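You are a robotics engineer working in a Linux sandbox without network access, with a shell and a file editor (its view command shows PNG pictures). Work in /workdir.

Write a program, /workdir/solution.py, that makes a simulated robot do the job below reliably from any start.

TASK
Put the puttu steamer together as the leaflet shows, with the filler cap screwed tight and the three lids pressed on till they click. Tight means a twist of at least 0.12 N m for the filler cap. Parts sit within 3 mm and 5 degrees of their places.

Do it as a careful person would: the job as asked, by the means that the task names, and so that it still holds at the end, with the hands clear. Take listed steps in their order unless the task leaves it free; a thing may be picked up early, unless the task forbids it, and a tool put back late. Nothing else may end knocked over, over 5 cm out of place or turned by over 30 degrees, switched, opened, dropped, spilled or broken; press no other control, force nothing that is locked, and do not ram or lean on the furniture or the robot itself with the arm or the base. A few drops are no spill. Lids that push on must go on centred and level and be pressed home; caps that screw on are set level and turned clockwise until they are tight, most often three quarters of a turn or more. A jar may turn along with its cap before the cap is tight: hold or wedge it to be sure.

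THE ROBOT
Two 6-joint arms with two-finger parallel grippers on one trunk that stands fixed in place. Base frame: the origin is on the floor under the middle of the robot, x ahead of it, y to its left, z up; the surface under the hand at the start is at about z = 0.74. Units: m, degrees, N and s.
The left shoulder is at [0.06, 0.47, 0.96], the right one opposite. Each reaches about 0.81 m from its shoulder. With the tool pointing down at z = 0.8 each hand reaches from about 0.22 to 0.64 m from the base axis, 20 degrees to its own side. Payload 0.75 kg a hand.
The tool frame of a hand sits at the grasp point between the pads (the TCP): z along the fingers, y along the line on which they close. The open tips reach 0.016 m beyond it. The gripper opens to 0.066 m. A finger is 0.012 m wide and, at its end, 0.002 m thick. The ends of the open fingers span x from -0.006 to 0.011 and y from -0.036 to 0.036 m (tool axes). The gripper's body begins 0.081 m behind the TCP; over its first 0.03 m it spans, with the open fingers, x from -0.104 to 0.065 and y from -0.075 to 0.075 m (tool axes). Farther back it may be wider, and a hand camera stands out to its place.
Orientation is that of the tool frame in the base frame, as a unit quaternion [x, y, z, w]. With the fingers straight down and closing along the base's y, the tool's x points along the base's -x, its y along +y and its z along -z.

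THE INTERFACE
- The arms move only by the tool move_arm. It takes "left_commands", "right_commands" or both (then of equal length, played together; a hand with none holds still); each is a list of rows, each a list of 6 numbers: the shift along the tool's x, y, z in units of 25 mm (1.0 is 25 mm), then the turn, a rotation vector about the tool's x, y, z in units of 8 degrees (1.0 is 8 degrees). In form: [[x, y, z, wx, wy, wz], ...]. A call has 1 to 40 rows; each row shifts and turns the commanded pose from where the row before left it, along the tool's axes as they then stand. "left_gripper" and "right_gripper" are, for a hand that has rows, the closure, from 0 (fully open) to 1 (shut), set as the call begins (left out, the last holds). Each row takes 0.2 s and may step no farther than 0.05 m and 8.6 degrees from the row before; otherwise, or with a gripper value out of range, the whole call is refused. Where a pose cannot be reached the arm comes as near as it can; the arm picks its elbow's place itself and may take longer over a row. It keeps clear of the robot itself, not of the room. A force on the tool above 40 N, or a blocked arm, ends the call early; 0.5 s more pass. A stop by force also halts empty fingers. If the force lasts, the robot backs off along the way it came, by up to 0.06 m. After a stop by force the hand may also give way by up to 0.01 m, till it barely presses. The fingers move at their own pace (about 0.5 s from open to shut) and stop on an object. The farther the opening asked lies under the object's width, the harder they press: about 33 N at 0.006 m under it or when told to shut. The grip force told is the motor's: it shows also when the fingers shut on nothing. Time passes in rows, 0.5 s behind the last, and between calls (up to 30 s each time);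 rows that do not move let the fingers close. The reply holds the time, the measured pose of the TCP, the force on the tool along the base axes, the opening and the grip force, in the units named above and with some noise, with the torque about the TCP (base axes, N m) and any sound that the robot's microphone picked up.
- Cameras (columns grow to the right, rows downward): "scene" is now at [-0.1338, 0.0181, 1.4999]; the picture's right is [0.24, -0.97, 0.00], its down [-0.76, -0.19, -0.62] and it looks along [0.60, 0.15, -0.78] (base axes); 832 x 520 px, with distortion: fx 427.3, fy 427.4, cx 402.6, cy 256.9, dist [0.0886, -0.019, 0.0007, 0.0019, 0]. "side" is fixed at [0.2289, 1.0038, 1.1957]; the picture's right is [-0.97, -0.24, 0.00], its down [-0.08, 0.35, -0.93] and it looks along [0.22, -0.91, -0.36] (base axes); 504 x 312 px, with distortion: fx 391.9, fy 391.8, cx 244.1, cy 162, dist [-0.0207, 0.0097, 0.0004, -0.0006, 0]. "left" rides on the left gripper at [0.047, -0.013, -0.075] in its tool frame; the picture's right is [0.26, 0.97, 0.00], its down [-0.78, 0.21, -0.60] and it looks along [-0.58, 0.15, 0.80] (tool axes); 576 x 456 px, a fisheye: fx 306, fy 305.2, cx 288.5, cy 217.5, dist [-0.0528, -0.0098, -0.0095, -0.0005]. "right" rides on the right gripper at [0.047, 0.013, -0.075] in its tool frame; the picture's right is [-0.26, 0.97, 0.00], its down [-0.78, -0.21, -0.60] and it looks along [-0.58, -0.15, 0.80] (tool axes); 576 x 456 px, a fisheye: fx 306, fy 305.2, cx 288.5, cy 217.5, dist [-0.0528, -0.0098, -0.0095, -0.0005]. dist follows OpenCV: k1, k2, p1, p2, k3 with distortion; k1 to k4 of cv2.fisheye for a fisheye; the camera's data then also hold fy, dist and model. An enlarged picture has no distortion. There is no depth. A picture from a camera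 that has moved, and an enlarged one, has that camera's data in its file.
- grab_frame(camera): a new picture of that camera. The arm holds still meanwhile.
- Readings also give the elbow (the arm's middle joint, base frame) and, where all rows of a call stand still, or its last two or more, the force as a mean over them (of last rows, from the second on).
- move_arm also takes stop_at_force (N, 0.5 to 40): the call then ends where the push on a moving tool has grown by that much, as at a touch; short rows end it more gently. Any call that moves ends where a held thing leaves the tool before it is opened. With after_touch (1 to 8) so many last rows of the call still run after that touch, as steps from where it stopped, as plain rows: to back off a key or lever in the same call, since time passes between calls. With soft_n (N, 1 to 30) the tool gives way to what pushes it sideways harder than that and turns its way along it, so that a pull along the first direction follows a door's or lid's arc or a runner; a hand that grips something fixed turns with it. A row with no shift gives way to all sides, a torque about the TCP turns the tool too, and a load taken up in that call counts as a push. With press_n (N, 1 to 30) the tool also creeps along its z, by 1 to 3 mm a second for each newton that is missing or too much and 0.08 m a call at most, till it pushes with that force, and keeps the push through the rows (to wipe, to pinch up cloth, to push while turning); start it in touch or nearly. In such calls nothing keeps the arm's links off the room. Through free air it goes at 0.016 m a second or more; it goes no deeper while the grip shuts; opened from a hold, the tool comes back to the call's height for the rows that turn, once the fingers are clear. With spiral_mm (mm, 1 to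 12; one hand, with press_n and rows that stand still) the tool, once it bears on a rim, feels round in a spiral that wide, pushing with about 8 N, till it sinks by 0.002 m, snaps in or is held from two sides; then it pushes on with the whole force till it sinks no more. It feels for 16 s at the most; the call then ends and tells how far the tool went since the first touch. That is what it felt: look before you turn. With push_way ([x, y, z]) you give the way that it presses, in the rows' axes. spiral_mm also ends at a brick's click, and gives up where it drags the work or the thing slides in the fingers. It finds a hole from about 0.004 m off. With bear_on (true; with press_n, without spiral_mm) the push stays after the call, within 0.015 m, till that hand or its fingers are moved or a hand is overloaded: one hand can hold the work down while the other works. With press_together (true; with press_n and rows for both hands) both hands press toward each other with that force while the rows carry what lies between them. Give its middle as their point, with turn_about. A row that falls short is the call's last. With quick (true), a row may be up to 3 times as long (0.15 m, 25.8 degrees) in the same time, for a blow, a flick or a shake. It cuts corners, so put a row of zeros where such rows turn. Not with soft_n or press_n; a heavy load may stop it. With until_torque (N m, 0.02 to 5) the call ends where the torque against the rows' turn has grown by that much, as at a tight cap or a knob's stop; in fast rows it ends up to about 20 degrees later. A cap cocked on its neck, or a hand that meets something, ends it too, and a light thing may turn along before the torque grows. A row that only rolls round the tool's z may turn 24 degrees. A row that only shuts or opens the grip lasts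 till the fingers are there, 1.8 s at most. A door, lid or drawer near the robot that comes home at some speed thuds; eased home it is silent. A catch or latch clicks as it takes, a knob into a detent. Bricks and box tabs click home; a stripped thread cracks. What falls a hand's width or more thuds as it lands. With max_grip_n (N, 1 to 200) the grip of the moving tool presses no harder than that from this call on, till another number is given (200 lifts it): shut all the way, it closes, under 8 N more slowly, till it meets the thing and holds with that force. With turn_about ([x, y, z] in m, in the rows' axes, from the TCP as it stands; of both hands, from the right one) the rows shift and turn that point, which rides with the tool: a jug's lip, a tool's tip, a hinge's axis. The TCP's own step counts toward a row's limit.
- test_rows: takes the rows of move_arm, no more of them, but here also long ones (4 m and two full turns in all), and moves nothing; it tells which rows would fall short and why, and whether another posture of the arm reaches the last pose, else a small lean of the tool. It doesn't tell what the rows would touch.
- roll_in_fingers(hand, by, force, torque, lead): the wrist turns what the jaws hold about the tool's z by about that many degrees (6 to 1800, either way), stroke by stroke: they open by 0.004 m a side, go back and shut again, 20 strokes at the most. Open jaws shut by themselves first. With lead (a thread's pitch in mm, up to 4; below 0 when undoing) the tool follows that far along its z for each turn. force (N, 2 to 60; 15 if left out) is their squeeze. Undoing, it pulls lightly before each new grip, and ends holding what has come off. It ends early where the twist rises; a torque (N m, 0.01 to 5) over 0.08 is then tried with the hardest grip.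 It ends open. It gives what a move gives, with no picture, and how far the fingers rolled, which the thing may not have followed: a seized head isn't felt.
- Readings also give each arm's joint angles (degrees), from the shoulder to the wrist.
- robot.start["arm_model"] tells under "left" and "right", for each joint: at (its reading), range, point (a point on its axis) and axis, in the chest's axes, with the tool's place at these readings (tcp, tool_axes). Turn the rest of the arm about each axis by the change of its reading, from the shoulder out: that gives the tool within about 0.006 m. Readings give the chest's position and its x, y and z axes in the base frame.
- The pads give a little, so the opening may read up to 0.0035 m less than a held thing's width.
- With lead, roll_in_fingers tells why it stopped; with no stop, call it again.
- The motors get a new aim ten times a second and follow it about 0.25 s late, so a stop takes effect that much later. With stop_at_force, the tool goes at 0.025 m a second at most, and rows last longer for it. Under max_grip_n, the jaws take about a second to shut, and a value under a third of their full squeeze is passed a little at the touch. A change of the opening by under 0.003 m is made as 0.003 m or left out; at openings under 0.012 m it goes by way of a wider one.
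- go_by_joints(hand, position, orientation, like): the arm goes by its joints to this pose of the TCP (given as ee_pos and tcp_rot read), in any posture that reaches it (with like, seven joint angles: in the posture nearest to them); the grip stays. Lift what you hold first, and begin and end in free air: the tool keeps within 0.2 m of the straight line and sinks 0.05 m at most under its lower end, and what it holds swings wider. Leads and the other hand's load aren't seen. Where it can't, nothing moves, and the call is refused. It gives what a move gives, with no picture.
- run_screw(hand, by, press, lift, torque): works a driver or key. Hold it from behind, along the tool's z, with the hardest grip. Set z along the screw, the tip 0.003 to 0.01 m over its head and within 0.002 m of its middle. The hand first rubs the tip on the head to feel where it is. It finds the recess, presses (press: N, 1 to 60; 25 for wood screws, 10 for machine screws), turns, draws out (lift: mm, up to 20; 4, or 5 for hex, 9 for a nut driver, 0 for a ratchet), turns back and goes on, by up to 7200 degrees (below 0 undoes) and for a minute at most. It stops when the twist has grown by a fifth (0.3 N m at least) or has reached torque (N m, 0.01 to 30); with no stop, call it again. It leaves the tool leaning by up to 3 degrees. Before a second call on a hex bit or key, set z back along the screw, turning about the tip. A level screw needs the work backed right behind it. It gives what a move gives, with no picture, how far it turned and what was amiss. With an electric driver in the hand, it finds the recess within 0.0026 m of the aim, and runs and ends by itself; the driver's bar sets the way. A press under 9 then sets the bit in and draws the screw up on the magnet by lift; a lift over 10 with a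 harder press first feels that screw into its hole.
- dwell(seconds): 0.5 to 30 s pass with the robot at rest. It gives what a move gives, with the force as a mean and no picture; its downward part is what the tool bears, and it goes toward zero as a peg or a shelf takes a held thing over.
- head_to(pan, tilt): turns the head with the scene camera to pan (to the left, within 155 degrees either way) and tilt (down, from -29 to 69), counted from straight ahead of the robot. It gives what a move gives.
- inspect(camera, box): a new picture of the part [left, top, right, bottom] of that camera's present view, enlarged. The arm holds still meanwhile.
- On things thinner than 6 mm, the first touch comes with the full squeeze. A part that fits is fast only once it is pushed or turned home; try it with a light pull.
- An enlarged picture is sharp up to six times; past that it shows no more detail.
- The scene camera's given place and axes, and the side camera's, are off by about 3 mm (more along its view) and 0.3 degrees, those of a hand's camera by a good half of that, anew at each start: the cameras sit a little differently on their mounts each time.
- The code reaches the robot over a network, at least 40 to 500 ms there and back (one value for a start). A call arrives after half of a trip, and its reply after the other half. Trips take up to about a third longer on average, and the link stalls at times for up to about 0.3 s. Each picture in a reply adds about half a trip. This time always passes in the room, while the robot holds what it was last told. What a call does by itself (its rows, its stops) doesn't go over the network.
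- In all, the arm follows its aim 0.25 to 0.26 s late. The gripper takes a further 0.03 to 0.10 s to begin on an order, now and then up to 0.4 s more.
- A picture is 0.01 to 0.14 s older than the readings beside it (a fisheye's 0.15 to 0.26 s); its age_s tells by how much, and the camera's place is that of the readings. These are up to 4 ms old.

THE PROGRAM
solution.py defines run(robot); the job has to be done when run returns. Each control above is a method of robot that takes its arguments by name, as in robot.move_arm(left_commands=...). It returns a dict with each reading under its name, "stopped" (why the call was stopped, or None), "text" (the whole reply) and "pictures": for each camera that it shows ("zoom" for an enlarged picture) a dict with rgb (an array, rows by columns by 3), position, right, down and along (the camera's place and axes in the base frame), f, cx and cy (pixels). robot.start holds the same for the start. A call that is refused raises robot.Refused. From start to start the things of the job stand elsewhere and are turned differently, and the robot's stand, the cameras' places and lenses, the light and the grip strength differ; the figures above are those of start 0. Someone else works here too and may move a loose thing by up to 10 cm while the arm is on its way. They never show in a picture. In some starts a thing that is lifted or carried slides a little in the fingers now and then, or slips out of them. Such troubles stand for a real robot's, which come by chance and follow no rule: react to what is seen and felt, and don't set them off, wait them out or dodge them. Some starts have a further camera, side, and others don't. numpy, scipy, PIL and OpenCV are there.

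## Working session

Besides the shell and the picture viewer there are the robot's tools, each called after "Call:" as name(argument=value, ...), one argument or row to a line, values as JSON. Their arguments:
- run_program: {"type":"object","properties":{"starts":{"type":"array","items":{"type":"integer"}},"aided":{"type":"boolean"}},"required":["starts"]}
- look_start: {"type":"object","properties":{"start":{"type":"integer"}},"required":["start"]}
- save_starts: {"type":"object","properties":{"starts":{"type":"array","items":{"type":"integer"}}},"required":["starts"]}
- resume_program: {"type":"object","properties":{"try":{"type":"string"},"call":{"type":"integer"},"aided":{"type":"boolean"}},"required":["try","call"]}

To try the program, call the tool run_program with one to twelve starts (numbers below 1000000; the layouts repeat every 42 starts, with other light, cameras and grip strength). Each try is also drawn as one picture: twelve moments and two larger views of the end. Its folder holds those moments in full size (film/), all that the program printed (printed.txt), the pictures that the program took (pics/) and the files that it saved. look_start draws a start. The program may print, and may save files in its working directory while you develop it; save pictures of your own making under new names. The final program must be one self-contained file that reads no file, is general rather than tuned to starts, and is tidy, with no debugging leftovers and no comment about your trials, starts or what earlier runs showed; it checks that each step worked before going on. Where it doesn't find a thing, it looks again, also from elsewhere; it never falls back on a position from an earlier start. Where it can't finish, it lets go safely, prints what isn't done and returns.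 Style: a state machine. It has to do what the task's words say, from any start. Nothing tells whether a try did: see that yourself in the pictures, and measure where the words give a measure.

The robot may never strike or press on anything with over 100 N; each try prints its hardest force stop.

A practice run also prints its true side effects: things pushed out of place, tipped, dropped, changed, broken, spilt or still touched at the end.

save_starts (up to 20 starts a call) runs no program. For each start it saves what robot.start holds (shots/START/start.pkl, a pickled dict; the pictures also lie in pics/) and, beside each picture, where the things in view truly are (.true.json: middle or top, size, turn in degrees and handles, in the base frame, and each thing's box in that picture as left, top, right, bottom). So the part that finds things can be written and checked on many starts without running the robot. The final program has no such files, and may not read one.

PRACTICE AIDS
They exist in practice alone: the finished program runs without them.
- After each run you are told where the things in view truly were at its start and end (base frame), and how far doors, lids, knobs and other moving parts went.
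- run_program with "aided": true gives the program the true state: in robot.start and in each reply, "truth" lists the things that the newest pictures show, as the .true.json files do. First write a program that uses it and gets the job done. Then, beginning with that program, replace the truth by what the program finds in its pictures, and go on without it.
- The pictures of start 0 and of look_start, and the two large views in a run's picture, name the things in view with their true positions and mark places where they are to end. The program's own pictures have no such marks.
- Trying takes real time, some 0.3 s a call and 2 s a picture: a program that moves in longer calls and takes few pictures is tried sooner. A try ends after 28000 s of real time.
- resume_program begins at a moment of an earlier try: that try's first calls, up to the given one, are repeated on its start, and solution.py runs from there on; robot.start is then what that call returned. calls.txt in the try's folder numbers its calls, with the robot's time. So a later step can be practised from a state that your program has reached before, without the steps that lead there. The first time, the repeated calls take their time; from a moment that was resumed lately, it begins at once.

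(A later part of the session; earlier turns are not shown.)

View /workdir/tmp/m.png

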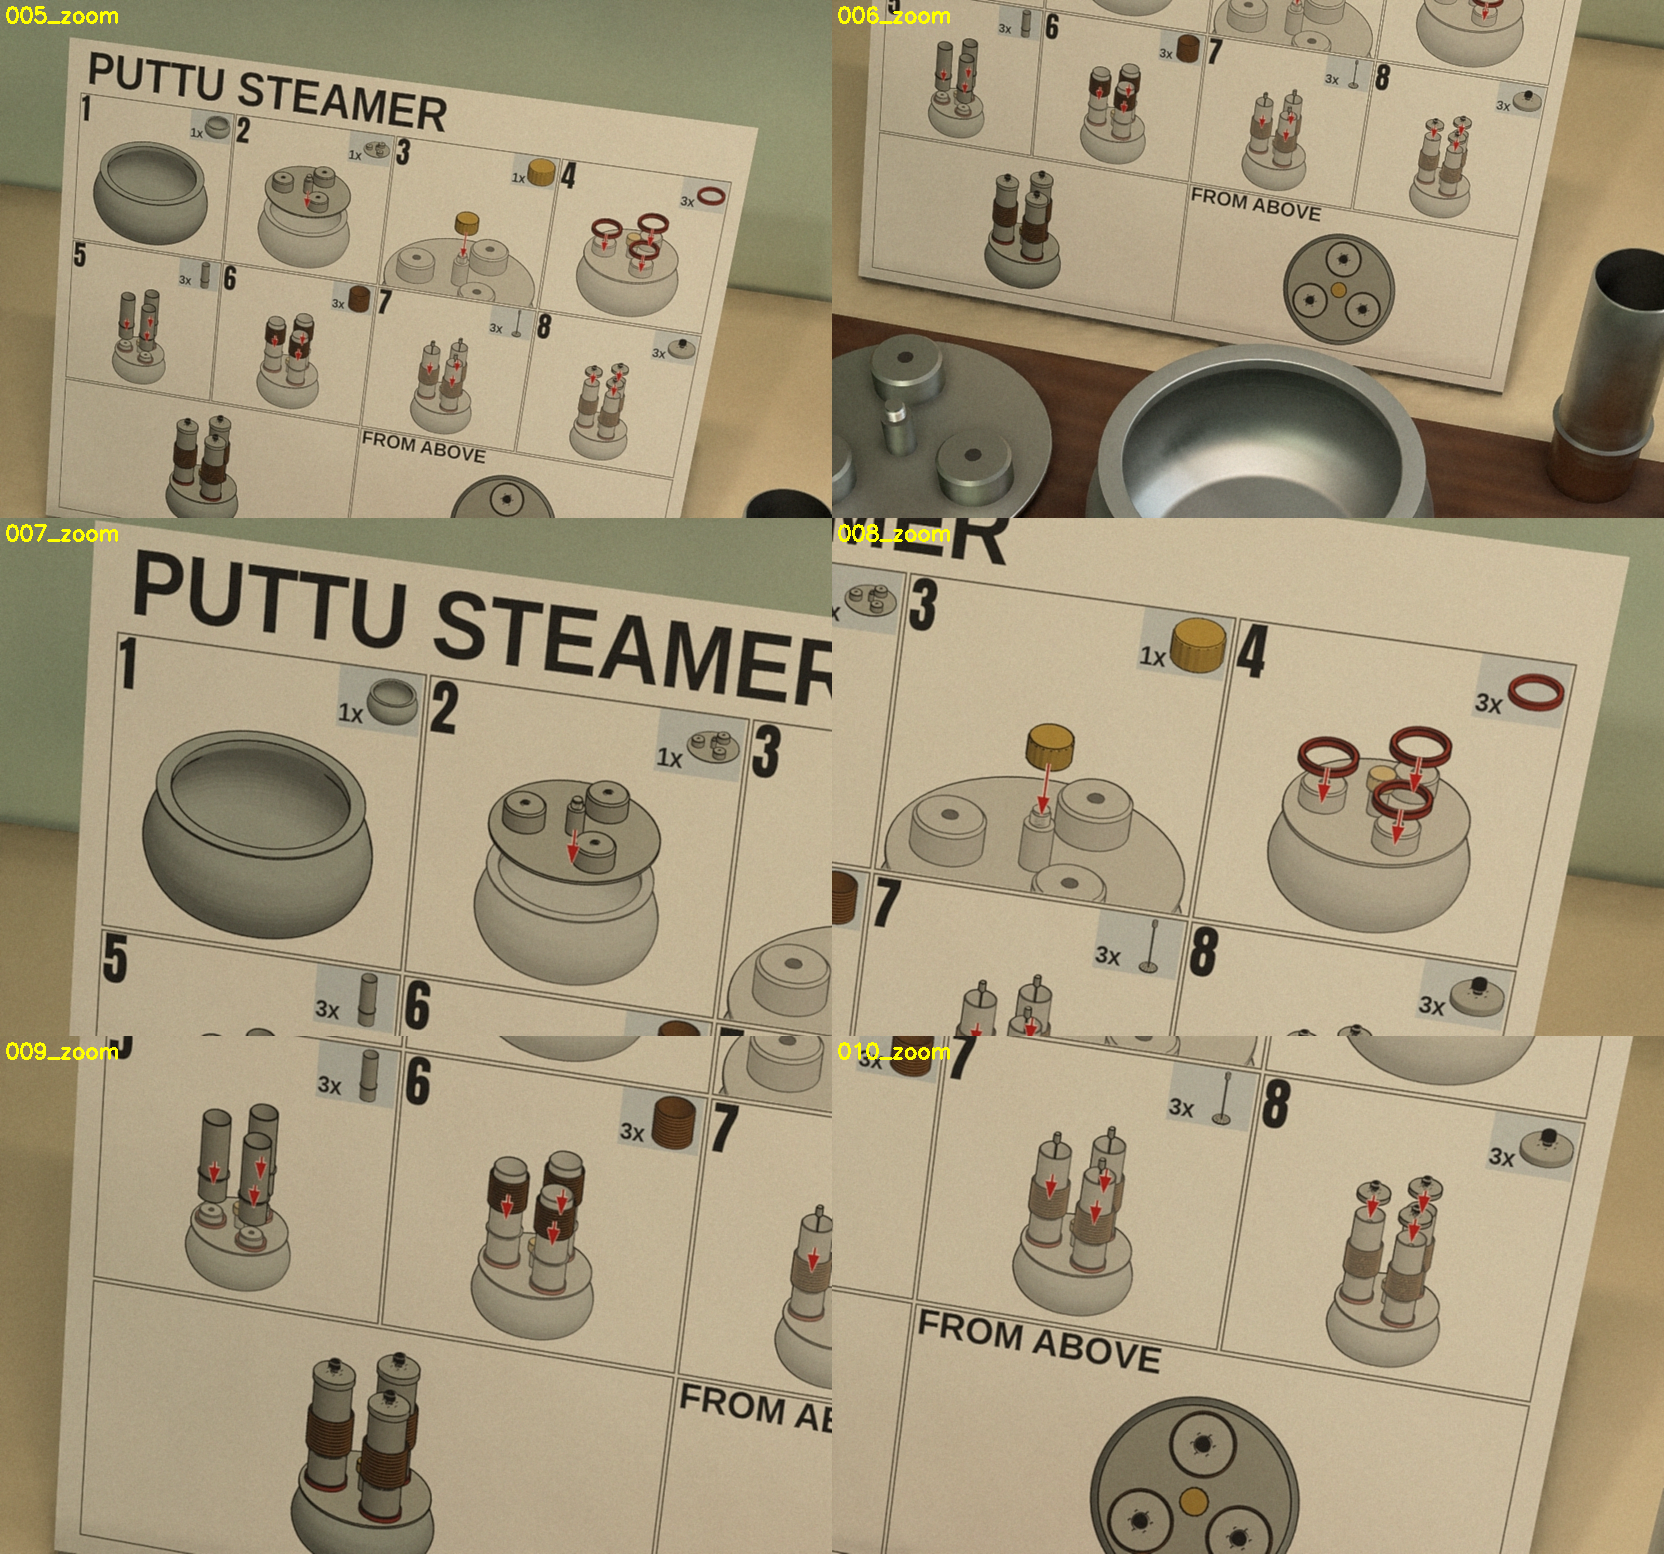

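View /workdir/tmp/m2.png

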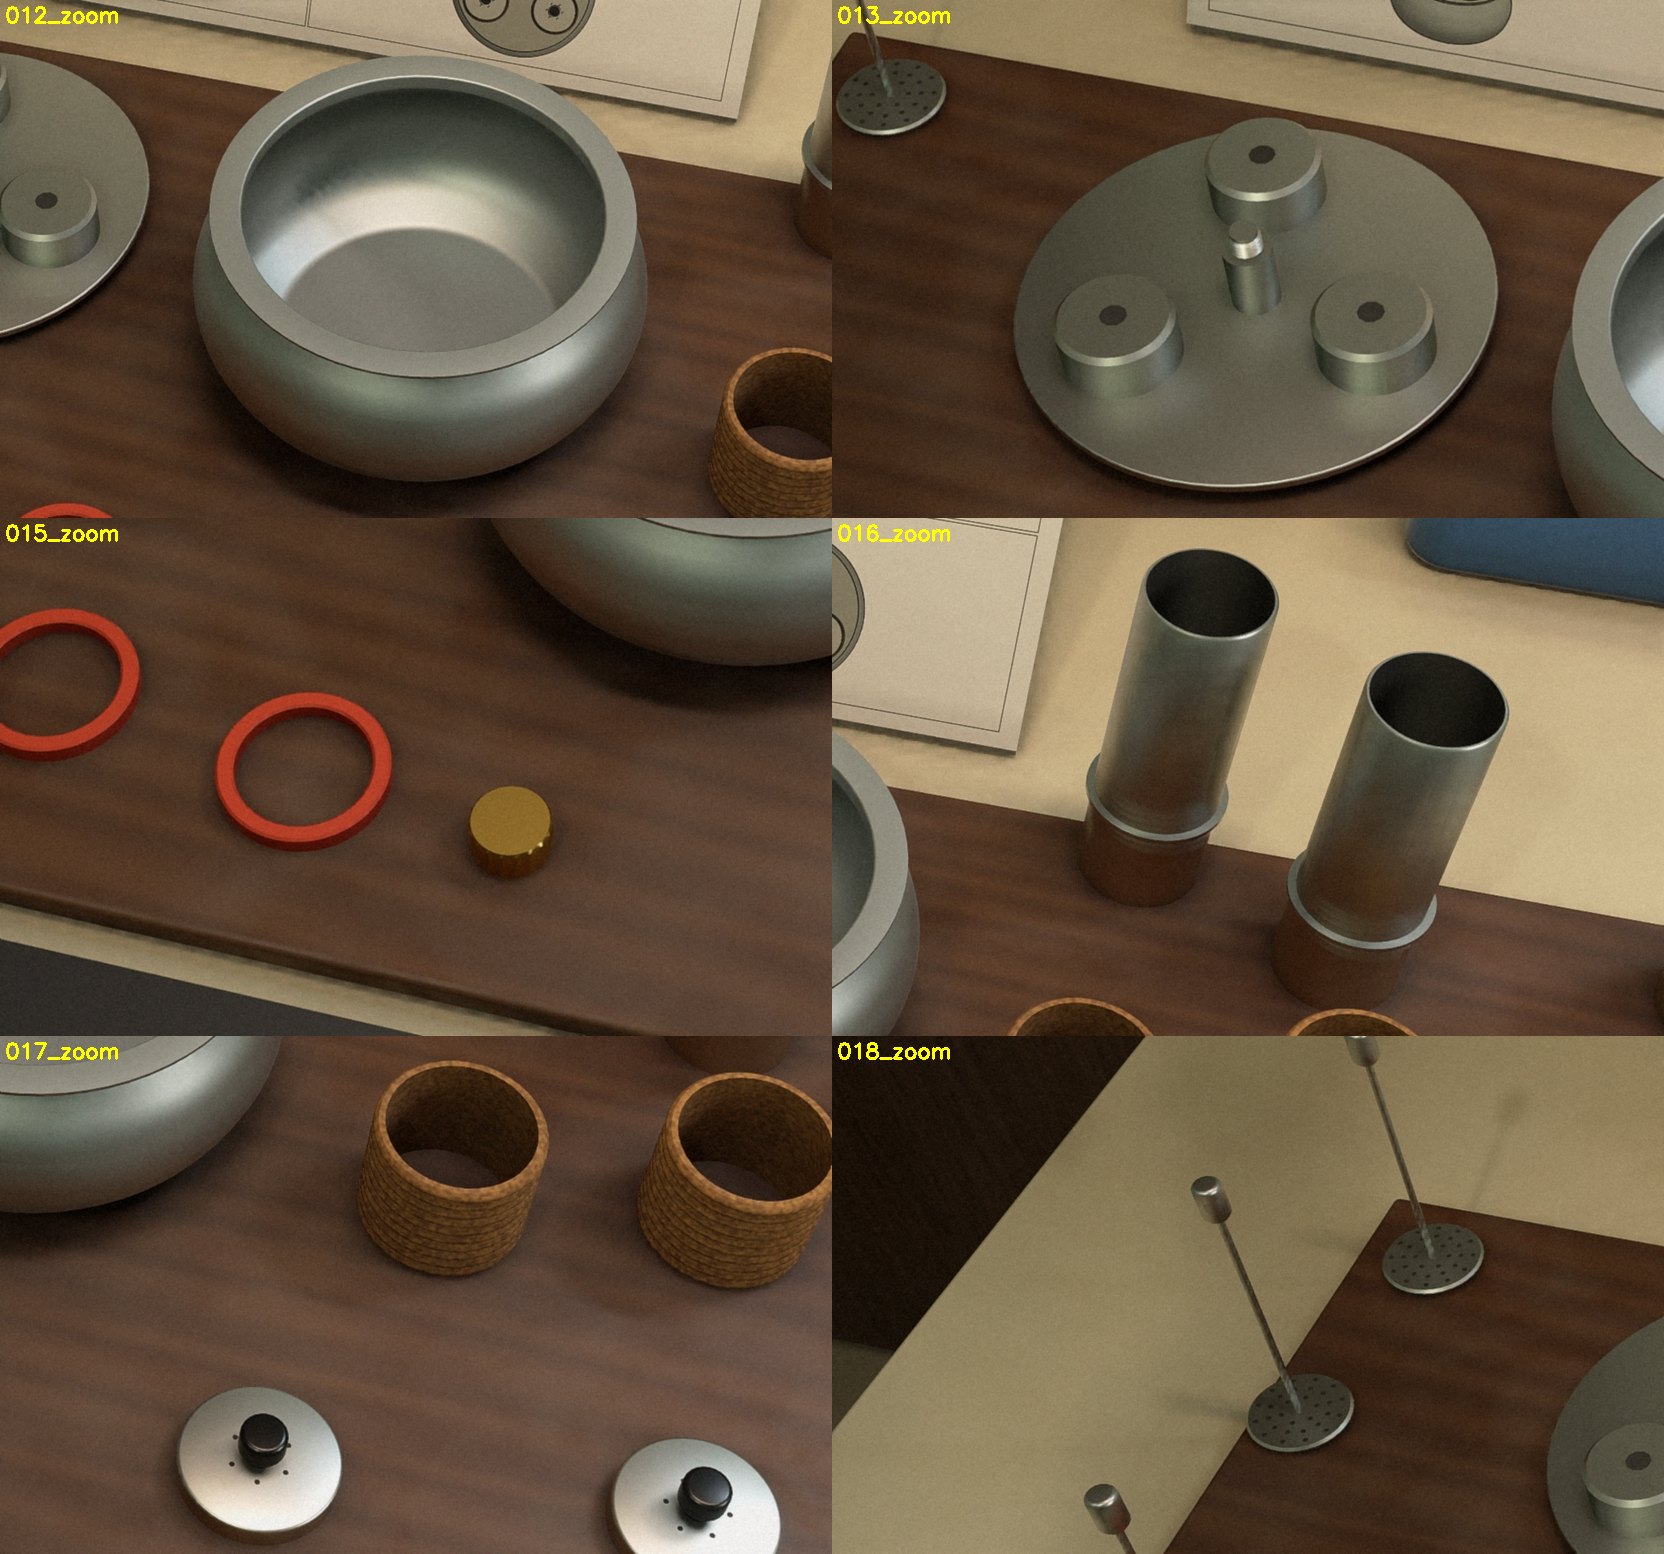

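View /workdir/runs/003_start0/film.png

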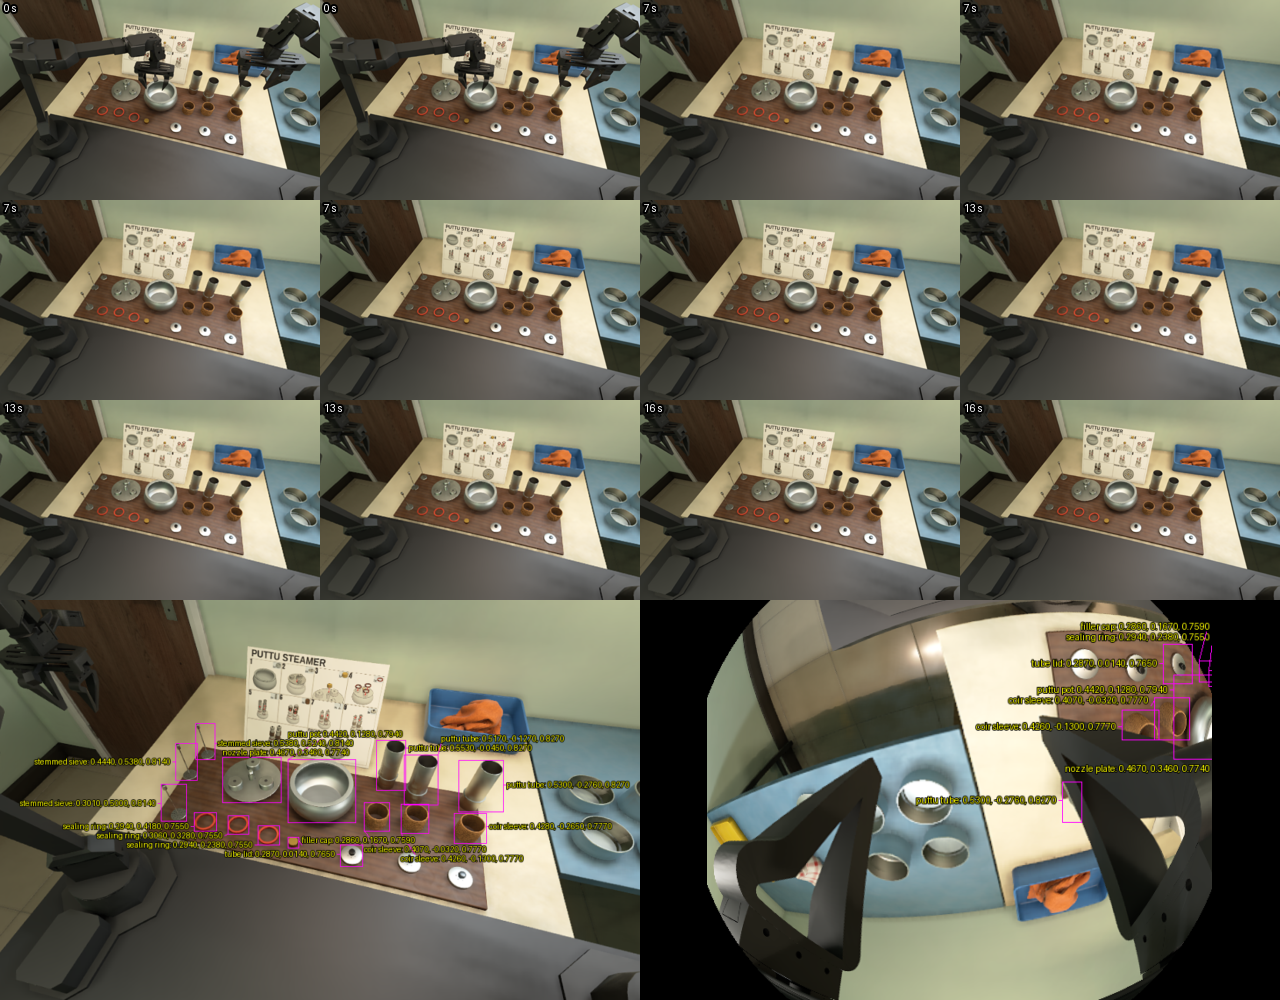

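```bash
cd /workdir; python3 - <<'E'
import pickle,json,glob,numpy as np
np.set_printoptions(precision=3,suppress=True,linewidth=200)
for s in range(0,40):
    d=pickle.load(open(f'shots/{s}/start.pkl','rb'))
    p=d['pictures']['scene']
    sd=d['pictures'].get('side')
    L=d['pictures']['left']
    print(s,p['position'],p['f'],p['rgb'].shape[:2],d['head pan, tilt'],'side',None if sd is None else (sd['position'],sd['f']),'L',L['f'],L['rgb'].shape[:2],L['model'],d['left_ee_pos'],d['right_ee_pos'],d['chest position'])
sz={}
for f in glob.glob('shots/*/pics/*.true.json'):
    for t in json.load(open(f))['things']:
        sz.setdefault(t['name'],set()).add((tuple(t['size']),t['tilt']))
print(sz)
E
```

```text
0 [-0.134  0.018  1.5  ] 427.3 (520, 832) [13.9, 51.7] side (array([0.229, 1.004, 1.196]), 391.9) L 306.0 (456, 576) fisheye [0.327, 0.1317, 0.9931] [0.297, -0.1915, 1.1197] [0.0001, 0.0001, 0.96]
1 [-0.13   0.018  1.505] 326.9 (520, 832) [13.5, 47.7] side (array([0.162, 1.021, 1.15 ]), 373.7) L 306.0 (456, 576) fisheye [0.3161, 0.1575, 1.083] [0.2592, -0.1276, 1.0976] [-0.0, 0.0001, 0.9599]
2 [-0.125  0.011  1.512] 315.0 (520, 832) [7.4, 42.9] side (array([ 0.219, -0.71 ,  1.108]), 361.1) L 306.0 (456, 576) fisheye [0.3633, 0.2061, 1.0179] [0.3364, -0.1032, 0.9926] [0.0001, -0.0003, 0.9601]
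3 [-0.142  0.01   1.488] 303.3 (520, 832) [8.4, 61.2] side (array([0.037, 0.922, 1.295]), 350.2) L 306.0 (456, 576) fisheye [0.3319, 0.1202, 0.9928] [0.3354, -0.1081, 1.046] [-0.0001, -0.0002, 0.9601]
4 [-0.13   0.019  1.505] 344.3 (520, 832) [13.7, 48.0] side (array([ 0.083, -0.688,  1.131]), 422.5) L 306.0 (456, 576) fisheye [0.3146, 0.1606, 1.0797] [0.314, -0.1619, 1.0642] [0.0001, 0.0002, 0.96]
5 [-0.129  0.015  1.506] 382.7 (520, 832) [10.5, 46.8] side (array([0.169, 0.914, 1.32 ]), 322.2) L 306.0 (456, 576) fisheye [0.3343, 0.1129, 0.9927] [0.3455, -0.2345, 1.0577] [-0.0001, -0.0001, 0.9601]
6 [-0.122  0.005  1.518] 302.8 (520, 832) [3.3, 39.2] side (array([-0.404, -0.52 ,  1.416]), 422.5) L 306.0 (456, 576) fisheye [0.3526, 0.224, 1.0344] [0.3375, -0.1008, 0.9923] [0.0, -0.0001, 0.96]
7 [-0.136  0.03   1.502] 331.9 (520, 832) [23.2, 49.9] side (array([0.047, 0.967, 1.244]), 329.8) L 306.0 (456, 576) fisheye [0.3715, 0.1899, 0.9935] [0.3156, -0.1581, 1.0558] [-0.0001, 0.0001, 0.96]
8 [-0.132  0.003  1.5  ] 352.3 (520, 832) [2.6, 51.4] side (array([0.188, 1.047, 1.197]), 380.3) L 306.0 (456, 576) fisheye [0.3857, 0.2668, 1.0257] [0.3429, -0.0787, 0.9919] [0.0001, -0.0, 0.96]
9 [-0.144  0.027  1.491] 396.3 (520, 832) [23.3, 58.7] side (array([ 0.138, -0.685,  1.215]), 406.2) L 306.0 (456, 576) fisheye [0.2606, 0.1242, 1.0688] [0.276, -0.0833, 1.0564] [0.0, 0.0001, 0.9599]
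10 [-0.129  0.013  1.496] 351.0 (520, 832) [9.8, 51.4] side (array([0.221, 0.903, 1.155]), 377.2) L 306.0 (456, 576) fisheye [0.3503, 0.0312, 1.0156] [0.365, -0.3109, 1.04] [0.0, -0.0001, 0.96]
11 [-0.134  0.028  1.503] 311.5 (520, 832) [20.8, 49.3] side (array([0.275, 1.049, 1.209]), 378.8) L 306.0 (456, 576) fisheye [0.3102, 0.17, 1.057] [0.3348, -0.1075, 0.9929] [-0.0001, -0.0, 0.9601]
12 [-0.144  0.015  1.487] 319.2 (520, 832) [13.1, 62.0] side (array([0.102, 0.973, 1.265]), 378.2) L 306.0 (456, 576) fisheye [0.3287, 0.1285, 1.0385] [0.3189, -0.1517, 1.0419] [0.0001, 0.0001, 0.9601]
13 [-0.126  0.015  1.511] 396.8 (520, 832) [10.8, 43.8] side (array([ 0.198, -0.674,  1.228]), 350.6) L 306.0 (456, 576) fisheye [0.3769, 0.1785, 0.9931] [0.2791, -0.0725, 1.0718] [-0.0, 0.0, 0.9599]
14 [-0.146  0.027  1.489] 346.2 (520, 832) [24.2, 60.2] side (array([-0.178, -0.43 ,  1.23 ]), 420.6) L 306.0 (456, 576) fisheye [0.3274, 0.1329, 1.0215] [0.3767, -0.1782, 0.9931] [-0.0, 0.0, 0.96]
15 [-0.134  0.029  1.505] 417.8 (520, 832) [22.0, 48.2] side (array([ 0.407, -0.729,  1.276]), 368.9) L 306.0 (456, 576) fisheye [0.3198, 0.1496, 1.0531] [0.3286, -0.1285, 0.9931] [-0.0, 0.0001, 0.9601]
16 [-0.138  0.019  1.495] 425.4 (520, 832) [15.5, 55.5] side (array([-0.167, -0.413,  1.296]), 370.6) L 306.0 (456, 576) fisheye [0.3246, 0.1396, 0.9932] [0.3158, -0.1586, 1.058] [-0.0001, 0.0, 0.9601]
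17 [-0.127  0.007  1.507] 424.3 (520, 832) [5.2, 46.2] side (array([0.183, 0.961, 1.314]), 317.5) L 306.0 (456, 576) fisheye [0.3357, 0.1098, 0.9929] [0.3095, -0.1698, 1.0539] [0.0001, 0.0001, 0.9597]
18 [-0.144  0.019  1.489] 352.0 (520, 832) [17.1, 60.4] side (array([ 0.341, -1.114,  1.255]), 422.5) L 306.0 (456, 576) fisheye [0.3258, 0.1359, 1.038] [0.3656, -0.2011, 1.0234] [-0.0, 0.0, 0.9601]
19 [-0.133  0.015  1.5  ] 378.1 (520, 832) [11.3, 51.8] side (array([0.279, 1.026, 1.19 ]), 344.9) L 306.0 (456, 576) fisheye [0.3291, 0.1278, 0.9929] [0.3114, -0.1669, 1.085] [0.0001, 0.0001, 0.96]
20 [-0.128  0.005  1.506] 333.4 (520, 832) [4.0, 47.1] side (array([ 0.232, -0.732,  1.171]), 422.5) L 306.0 (456, 576) fisheye [0.3707, 0.1912, 0.9935] [0.3245, -0.1381, 1.0299] [0.0002, 0.0001, 0.96]
21 [-0.135  0.017  1.498] 414.7 (520, 832) [13.6, 53.2] side (array([ 0.204, -0.74 ,  1.259]), 383.9) L 306.0 (456, 576) fisheye [0.3271, 0.1324, 1.0475] [0.3031, -0.1818, 1.1083] [-0.0, 0.0001, 0.9601]
22 [-0.143  0.024  1.491] 416.0 (520, 832) [20.7, 58.5] side (array([0.202, 0.999, 1.308]), 349.7) L 306.0 (456, 576) fisheye [0.3797, 0.1731, 0.9933] [0.3716, -0.1892, 0.9934] [-0.0, 0.0, 0.9599]
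23 [-0.126  0.009  1.505] 305.8 (520, 832) [6.2, 46.7] side (array([0.031, 1.368, 1.153]), 422.5) L 306.0 (456, 576) fisheye [0.322, 0.146, 1.0593] [0.3362, -0.1053, 1.0183] [-0.0001, -0.0001, 0.96]
24 [-0.129  0.025  1.51 ] 354.7 (520, 832) [17.5, 44.1] side (array([0.167, 1.046, 1.247]), 324.9) L 306.0 (456, 576) fisheye [0.3797, 0.1722, 0.9931] [0.3277, -0.1291, 0.9937] [0.0001, -0.0001, 0.9601]
25 [-0.137  0.029  1.5  ] 359.1 (520, 832) [22.9, 51.5] side (array([0.111, 1.015, 1.118]), 373.0) L 306.0 (456, 576) fisheye [0.3282, 0.1302, 0.9932] [0.3249, -0.137, 0.9933] [-0.0001, -0.0, 0.96]
26 [-0.136  0.026  1.5  ] 358.0 (520, 832) [20.4, 51.8] side (array([ 0.377, -0.737,  1.19 ]), 357.6) L 306.0 (456, 576) fisheye [0.3782, 0.1762, 0.9934] [0.3156, -0.1583, 1.0662] [-0.0001, -0.0001, 0.9601]
27 [-0.134  0.016  1.499] 378.2 (520, 832) [12.3, 52.3] side (array([0.16 , 0.943, 1.119]), 350.5) L 306.0 (456, 576) fisheye [0.2876, 0.0212, 1.0467] [0.4192, -0.3668, 1.0292] [-0.0, 0.0001, 0.96]
28 [-0.138  0.03   1.5  ] 405.5 (520, 832) [23.9, 51.8] side (array([0.051, 1.033, 1.253]), 382.6) L 306.0 (456, 576) fisheye [0.3214, 0.1458, 1.0364] [0.3423, -0.0814, 0.9922] [-0.0001, 0.0001, 0.96]
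29 [-0.128  0.015  1.508] 332.1 (520, 832) [11.1, 45.8] side (array([ 0.115, -0.668,  1.091]), 409.4) L 306.0 (456, 576) fisheye [0.3233, 0.1436, 1.047] [0.3387, -0.0966, 0.9923] [-0.0, -0.0001, 0.9601]
30 [-0.133  0.017  1.5  ] 413.3 (520, 832) [12.6, 51.6] side (array([-0.23 , -0.493,  1.245]), 422.5) L 306.0 (456, 576) fisheye [0.3461, 0.0675, 1.0142] [0.2619, -0.1225, 1.0716] [-0.0001, 0.0, 0.9602]
31 [-0.13   0.025  1.508] 403.2 (520, 832) [18.0, 45.4] side (array([-0.186,  1.172,  1.44 ]), 422.5) L 306.0 (456, 576) fisheye [0.2998, 0.1885, 1.1072] [0.3371, -0.1027, 0.9927] [0.0, 0.0, 0.96]
32 [-0.139  0.014  1.493] 424.8 (520, 832) [11.6, 57.1] side (array([0.157, 1.227, 1.361]), 422.5) L 306.0 (456, 576) fisheye [0.3494, 0.04, 0.9916] [0.34, -0.2424, 1.0353] [-0.0001, 0.0, 0.96]
33 [-0.135 -0.012  1.495] 328.6 (520, 832) [-9.3, 54.6] side (array([-0.303, -0.505,  1.31 ]), 422.5) L 306.0 (456, 576) fisheye [0.3434, 0.0784, 1.0398] [0.3984, -0.2739, 1.0589] [0.0001, -0.0001, 0.96]
34 [-0.128  0.011  1.506] 319.4 (520, 832) [8.1, 47.0] side (array([ 0.244, -0.721,  1.183]), 371.7) L 306.0 (456, 576) fisheye [0.3337, 0.1152, 0.9929] [0.3354, -0.1067, 0.9931] [0.0001, 0.0001, 0.96]
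35 [-0.141  0.022  1.493] 355.9 (520, 832) [18.2, 57.1] side (array([-0.048,  0.871,  1.325]), 327.3) L 306.0 (456, 576) fisheye [0.3594, 0.213, 1.0207] [0.3311, -0.1209, 0.993] [-0.0, 0.0001, 0.96]
36 [-0.131  0.014  1.503] 344.2 (520, 832) [10.6, 49.6] side (array([0.08 , 0.936, 1.129]), 364.8) L 306.0 (456, 576) fisheye [0.3429, 0.0807, 0.992] [0.3576, -0.2147, 1.0242] [0.0001, 0.0, 0.9601]
37 [-0.125  0.016  1.512] 316.7 (520, 832) [11.3, 42.6] side (array([0.065, 0.93 , 1.198]), 363.0) L 306.0 (456, 576) fisheye [0.3118, 0.1663, 1.0733] [0.3275, -0.1312, 1.0158] [-0.0, -0.0001, 0.9601]
38 [-0.126  0.009  1.509] 390.1 (520, 832) [6.7, 44.9] side (array([-0.175, -0.43 ,  1.322]), 382.9) L 306.0 (456, 576) fisheye [0.3031, 0.1827, 1.0713] [0.3488, -0.0492, 1.0128] [-0.0, -0.0001, 0.9601]
39 [-0.137  0.02   1.496] 409.7 (520, 832) [15.8, 54.6] side (array([0.059, 0.925, 1.169]), 396.2) L 306.0 (456, 576) fisheye [0.3304, 0.1233, 0.9933] [0.3248, -0.1369, 0.9928] [0.0, 0.0001, 0.9598]
{'puttu pot': {((0.188, 0.188, 0.085), 0)}, 'nozzle plate': {((0.174, 0.174, 0.045), 0)}, 'sealing ring': {((0.056, 0.056, 0.007), 0)}, 'puttu tube': {((0.056, 0.056, 0.15), 45), ((0.056, 0.056, 0.15), 0)}, 'coir sleeve': {((0.06, 0.06, 0.05), 0)}, 'stemmed sieve': {((0.042, 0.042, 0.124), 0)}, 'filler cap': {((0.026, 0.025, 0.014), 0)}, 'tube lid': {((0.057, 0.057, 0.026), 0)}}
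```

```bash
cd /workdir; cat > dev/base.py <<'E'
import numpy as np, cv2, pickle, os, time
from scipy.spatial.transform import Rotation as Rot
np.set_printoptions(precision=4,suppress=True,linewidth=200)

def proj(pic, P):
    P=np.atleast_2d(P)-pic['position']
    c=np.stack([P@pic['right'],P@pic['down'],P@pic['along']],1)
    d=pic.get('dist')
    if pic.get('model')=='fisheye':
        r=np.hypot(c[:,0],c[:,1])+1e-12; th=np.arctan2(r,c[:,2]); t2=th*th
        g=th*(1+t2*(d[0]+t2*(d[1]+t2*(d[2]+t2*d[3]))))/r
        return np.stack([pic['f']*g*c[:,0]+pic['cx'],pic['fy']*g*c[:,1]+pic['cy']],1)
    x,y=c[:,0]/c[:,2],c[:,1]/c[:,2]
    k1,k2,p1,p2,k3=[0]*5 if d is None else d
    r2=x*x+y*y; g=1+k1*r2+k2*r2*r2+k3*r2**3
    return np.stack([pic['f']*(x*g+2*p1*x*y+p2*(r2+2*x*x))+pic['cx'],pic.get('fy',pic['f'])*(y*g+p1*(r2+2*y*y)+2*p2*x*y)+pic['cy']],1)

def rows(p0,R0,p1,R1,step=0.03):
    rv=(R0.inv()*R1).as_rotvec()
    n=int(max(1,np.ceil(np.linalg.norm(p1-p0)/step),np.ceil(np.degrees(np.linalg.norm(rv))/7)))
    out=[];R=R0
    for i in range(n):
        d=R.inv().apply((p1-p0)/n)
        out.append([float(v) for v in list(d/0.025)+list(np.degrees(rv/n)/8)]); R=R*Rot.from_rotvec(rv/n)
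    return out
def tool(az,pitch,roll=0):
    return Rot.from_euler('z',az,degrees=True)*Rot.from_euler('y',180-pitch,degrees=True)*Rot.from_euler('z',roll,degrees=True)
class H:
    def __init__(s,robot,h):
        s.r=robot;s.h=h;s.last=robot.start;s.p=np.array(robot.start[h+'_ee_pos']);s.R=Rot.from_quat(robot.start[h+'_tcp_rot'])
    def go(s,p,R=None,step=0.03,extra=0,tag='',**k):
        R=s.R if R is None else R; p=np.array(p,float)
        rs=rows(s.p,s.R,p,R,step)+[[0]*6]*extra
        if 'g' in k: k[s.h+'_gripper']=k.pop('g')
        while rs:
            r=s.r.move_arm(**{s.h+'_commands':rs[:40]},**k); rs=rs[40:]
        s.p,s.R=p,R; s.show(r,tag); return r
    def show(s,r,tag=''):
        s.last=r;h=s.h
        s.mp=np.array(r[h+'_ee_pos']); s.mR=Rot.from_quat(r[h+'_tcp_rot'])
        print(tag,'t',r['t'],'cmd',s.p,'err mm',np.round((s.mp-s.p)*1000,1),'deg',np.round(np.degrees((s.mR*s.R.inv()).as_rotvec()),2),'F',r[h+'_contact_force'],'q',r[h+'_joint angles'],'gap',r[h+'_finger_gap'],r['stopped'] or '')
def zoom(robot,pic,P,w,cam='scene'):
    u,v=proj(pic,np.array(P))[0]
    Hh,W=pic['rgb'].shape[:2]; a=Hh/W
    u=np.clip(u,w,W-w); v=np.clip(v,w*a,Hh-w*a)
    return robot.inspect(camera=cam,box=[int(u-w),int(v-w*a),int(u+w),int(v+w*a)])['pictures']['zoom']
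E
cat > dev/e1.py <<'E'
def run(robot):
    print(os.getcwd(), os.listdir('.'), os.path.exists('/workdir/dev/base.py'))
    L=H(robot,'left'); pic=robot.start['pictures']['scene']
    R=tool(-35,0)
    L.go([0.45,0.2,1.0],R,tag='go')
    for i in range(4): L.go(L.p,tag='zero')
    L.show(robot.dwell(seconds=5),'dwell5')
    L.show(robot.dwell(seconds=10),'dwell10')
    for d in ([0.001,0,0],[-0.001,0,0],[0,0.001,0],[0,-0.001,0],[0,0,0.001],[0,0,-0.001]):
        for i in range(8): L.go(L.p+d,tag=str(d))
    zoom(robot,pic,L.mp+[0,0,0.05],100)
    zoom(robot,robot.start['pictures']['side'],L.mp+[0,0,0.06],80,'side')
    L.go([0.35,0.3,1.05],tool(0,0),tag='go')
    zoom(robot,pic,L.mp+[0,0,0.05],110)
    zoom(robot,robot.start['pictures']['side'],L.mp+[0,0,0.06],100,'side')
    L.go([0.35,0.3,1.05],tool(0,0,90),tag='go',g=0.8)
    zoom(robot,pic,L.mp+[0,0,0.05],110)
    zoom(robot,robot.start['pictures']['side'],L.mp+[0,0,0.06],100,'side')
    print(L.last['text'])
E
cat dev/base.py dev/e1.py > solution.py
```

```text
(no output)
```

Call:
run_program(
  starts=[0],
  aided=true,
)

```text
start 0: the program ran to its end; ended at 86 s after 63 calls; force stops 0; side effects: none; picture: runs/004_start0/film.png
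truly, at the start (base frame, m): puttu pot middle [0.442, 0.128, 0.794], turned 90.0 degrees; nozzle plate middle [0.467, 0.346, 0.774], turned -75.0 degrees; sealing ring middle [0.294, 0.418, 0.755], turned 90.0 degrees; puttu tube middle [0.553, -0.045, 0.827], turned -80.0 degrees; coir sleeve middle [0.407, -0.032, 0.777], turned 90.0 degrees; stemmed sieve middle [0.538, 0.524, 0.814], turned -74.0 degrees; sealing ring middle [0.306, 0.328, 0.755], turned 175.0 degrees; puttu tube middle [0.517, -0.127, 0.827], turned 90.0 degrees; coir sleeve middle [0.426, -0.13, 0.777], turned -176.0 degrees; stemmed sieve middle [0.444, 0.538, 0.814], turned 5.0 degrees; sealing ring middle [0.294, 0.238, 0.755], turned 90.0 degrees; puttu tube middle [0.53, -0.276, 0.827], turned 45.0 degrees; coir sleeve middle [0.428, -0.265, 0.777], turned -129.0 degrees; stemmed sieve middle [0.301, 0.5, 0.814], turned 70.0 degrees; filler cap middle [0.286, 0.167, 0.759], turned 113.0 degrees; tube lid middle [0.287, 0.014, 0.765], turned 64.0 degrees
truly, at the end (base frame, m): puttu pot middle [0.442, 0.128, 0.794], turned 90.0 degrees; nozzle plate middle [0.467, 0.346, 0.774], turned -75.0 degrees; sealing ring middle [0.294, 0.418, 0.755], turned 90.0 degrees; puttu tube middle [0.553, -0.045, 0.827], turned -80.0 degrees; coir sleeve middle [0.407, -0.032, 0.777], turned 90.0 degrees; stemmed sieve middle [0.538, 0.524, 0.814], turned -74.0 degrees; sealing ring middle [0.306, 0.328, 0.755], turned 175.0 degrees; puttu tube middle [0.517, -0.127, 0.827], turned 90.0 degrees; coir sleeve middle [0.426, -0.13, 0.777], turned -176.0 degrees; stemmed sieve middle [0.444, 0.538, 0.814], turned 5.0 degrees; sealing ring middle [0.294, 0.238, 0.755], turned 90.0 degrees; puttu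 tube middle [0.53, -0.276, 0.827], turned 45.0 degrees; coir sleeve middle [0.428, -0.265, 0.777], turned -129.0 degrees; stemmed sieve middle [0.301, 0.5, 0.814], turned 70.0 degrees; filler cap middle [0.286, 0.167, 0.759], turned 113.0 degrees; tube lid middle [0.287, 0.014, 0.765], turned 64.0 degrees
q [34.4, 23.8, 0.0, 67.4, 0.4, 89.3, -0.3] gap 0.066 
[0, 0, -0.001] t 68.5 cmd [0.45  0.2   1.007] err mm [ 0.1  0.9 -2.3] deg [-0.16  0.65  0.31] F [-1.9, 3.1, -1.0] q [34.4, 23.8, 0.0, 67.3, 0.4, 89.4, -0.3] gap 0.066 
[0, 0, -0.001] t 69.6 cmd [0.45  0.2   1.006] err mm [ 0.2  0.8 -1.2] deg [-0.16  0.65  0.31] F [-1.2, 1.4, 0.3] q [34.4, 23.8, 0.0, 67.3, 0.5, 89.3, -0.3] gap 0.066 
[0, 0, -0.001] t 70.7 cmd [0.45  0.2   1.005] err mm [ 0.4  0.4 -0.1] deg [-0.33  0.47  0.31] F [1.4, -0.8, 1.3] q [34.4, 23.8, 0.0, 67.3, 0.5, 89.2, -0.3] gap 0.066 
[0, 0, -0.001] t 71.9 cmd [0.45  0.2   1.004] err mm [0.9 0.  0.4] deg [-0.4   0.25  0.31] F [4.5, -1.7, 2.4] q [34.4, 23.8, 0.0, 67.4, 0.5, 88.9, -0.3] gap 0.066 
[0, 0, -0.001] t 73.0 cmd [0.45  0.2   1.003] err mm [ 1.2 -0.1  1.1] deg [-0.4   0.25  0.31] F [0.8, -1.4, 2.5] q [34.4, 23.8, 0.0, 67.5, 0.5, 88.8, -0.3] gap 0.066 
[0, 0, -0.001] t 74.1 cmd [0.45  0.2   1.002] err mm [1.2 0.1 0.6] deg [-0.4   0.25  0.31] F [5.2, -2.7, 2.6] q [34.4, 23.8, 0.0, 67.7, 0.5, 88.6, -0.3] gap 0.066 
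[0, 0, -0.001] t 75.2 cmd [0.45  0.2   1.001] err mm [ 1.3 -0.3  1.2] deg [-0.51  0.28  0.31] F [3.9, -2.6, 2.6] q [34.4, 23.8, 0.0, 67.8, 0.5, 88.4, -0.3] gap 0.066 
[0, 0, -0.001] t 76.3 cmd [0.45 0.2  1.  ] err mm [ 1.4 -0.3  2. ] deg [-0.51  0.28  0.31] F [2.5, -2.4, 2.7] q [34.4, 23.8, 0.0, 67.9, 0.5, 88.3, -0.3] gap 0.066 
go t 79.7 cmd [0.35 0.3  1.05] err mm [ 1.3 -2.1 -3. ] deg [-0.34  0.23 -0.34] F [5.1, -3.5, 1.0] q [30.3, -3.9, 0.0, 97.1, 0.5, 86.8, 29.8] gap 0.066 
go t 84.5 cmd [0.35 0.3  1.05] err mm [ 0.7 -0.7 -2.9] deg [-0.32  0.49  0.16] F [2.2, -1.1, 0.8] q [30.1, -4.0, 0.0, 97.2, 0.5, 87.1, -59.8] gap 0.0133 
t: 84.5
left_ee_pos: [0.3507, 0.2993, 1.0471]
left_tcp_rot: [0.706, 0.708, -0.005, -0.001]
left_contact_force: [2.2, -1.1, 0.8]
left_ft_torque: [-0.02, -0.01, 0.02]
left_finger_gap: 0.0133
left_grasp_force: 0.1
left_joint angles: [30.1, -4.0, 0.0, 97.2, 0.5, 87.1, -59.8]
left_elbow: [0.0929, 0.4508, 1.263]
right_ee_pos: [0.2973, -0.1913, 1.1198]
right_tcp_rot: [-0.002, 1.0, -0.006, -0.003]
right_contact_force: [0.3, -1.0, -0.5]
right_ft_torque: [-0.02, -0.02, 0.01]
right_finger_gap: 0.066
right_grasp_force: 0.1
right_joint angles: [49.7, 3.0, 0.0, 74.9, -0.2, 102.8, 49.4]
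right_elbow: [0.1091, -0.413, 1.256]
left joints allow a turn about the tool's z of: [110.0, -230.0]
chest position: [0.0001, 0.0001, 0.96]
chest axes: [[1.0, 0.0, 0.0], [0.0, 1.0, 0.0], [0.0, 0.0, 1.0]]
head pan, tilt: [13.9, 51.7]
```

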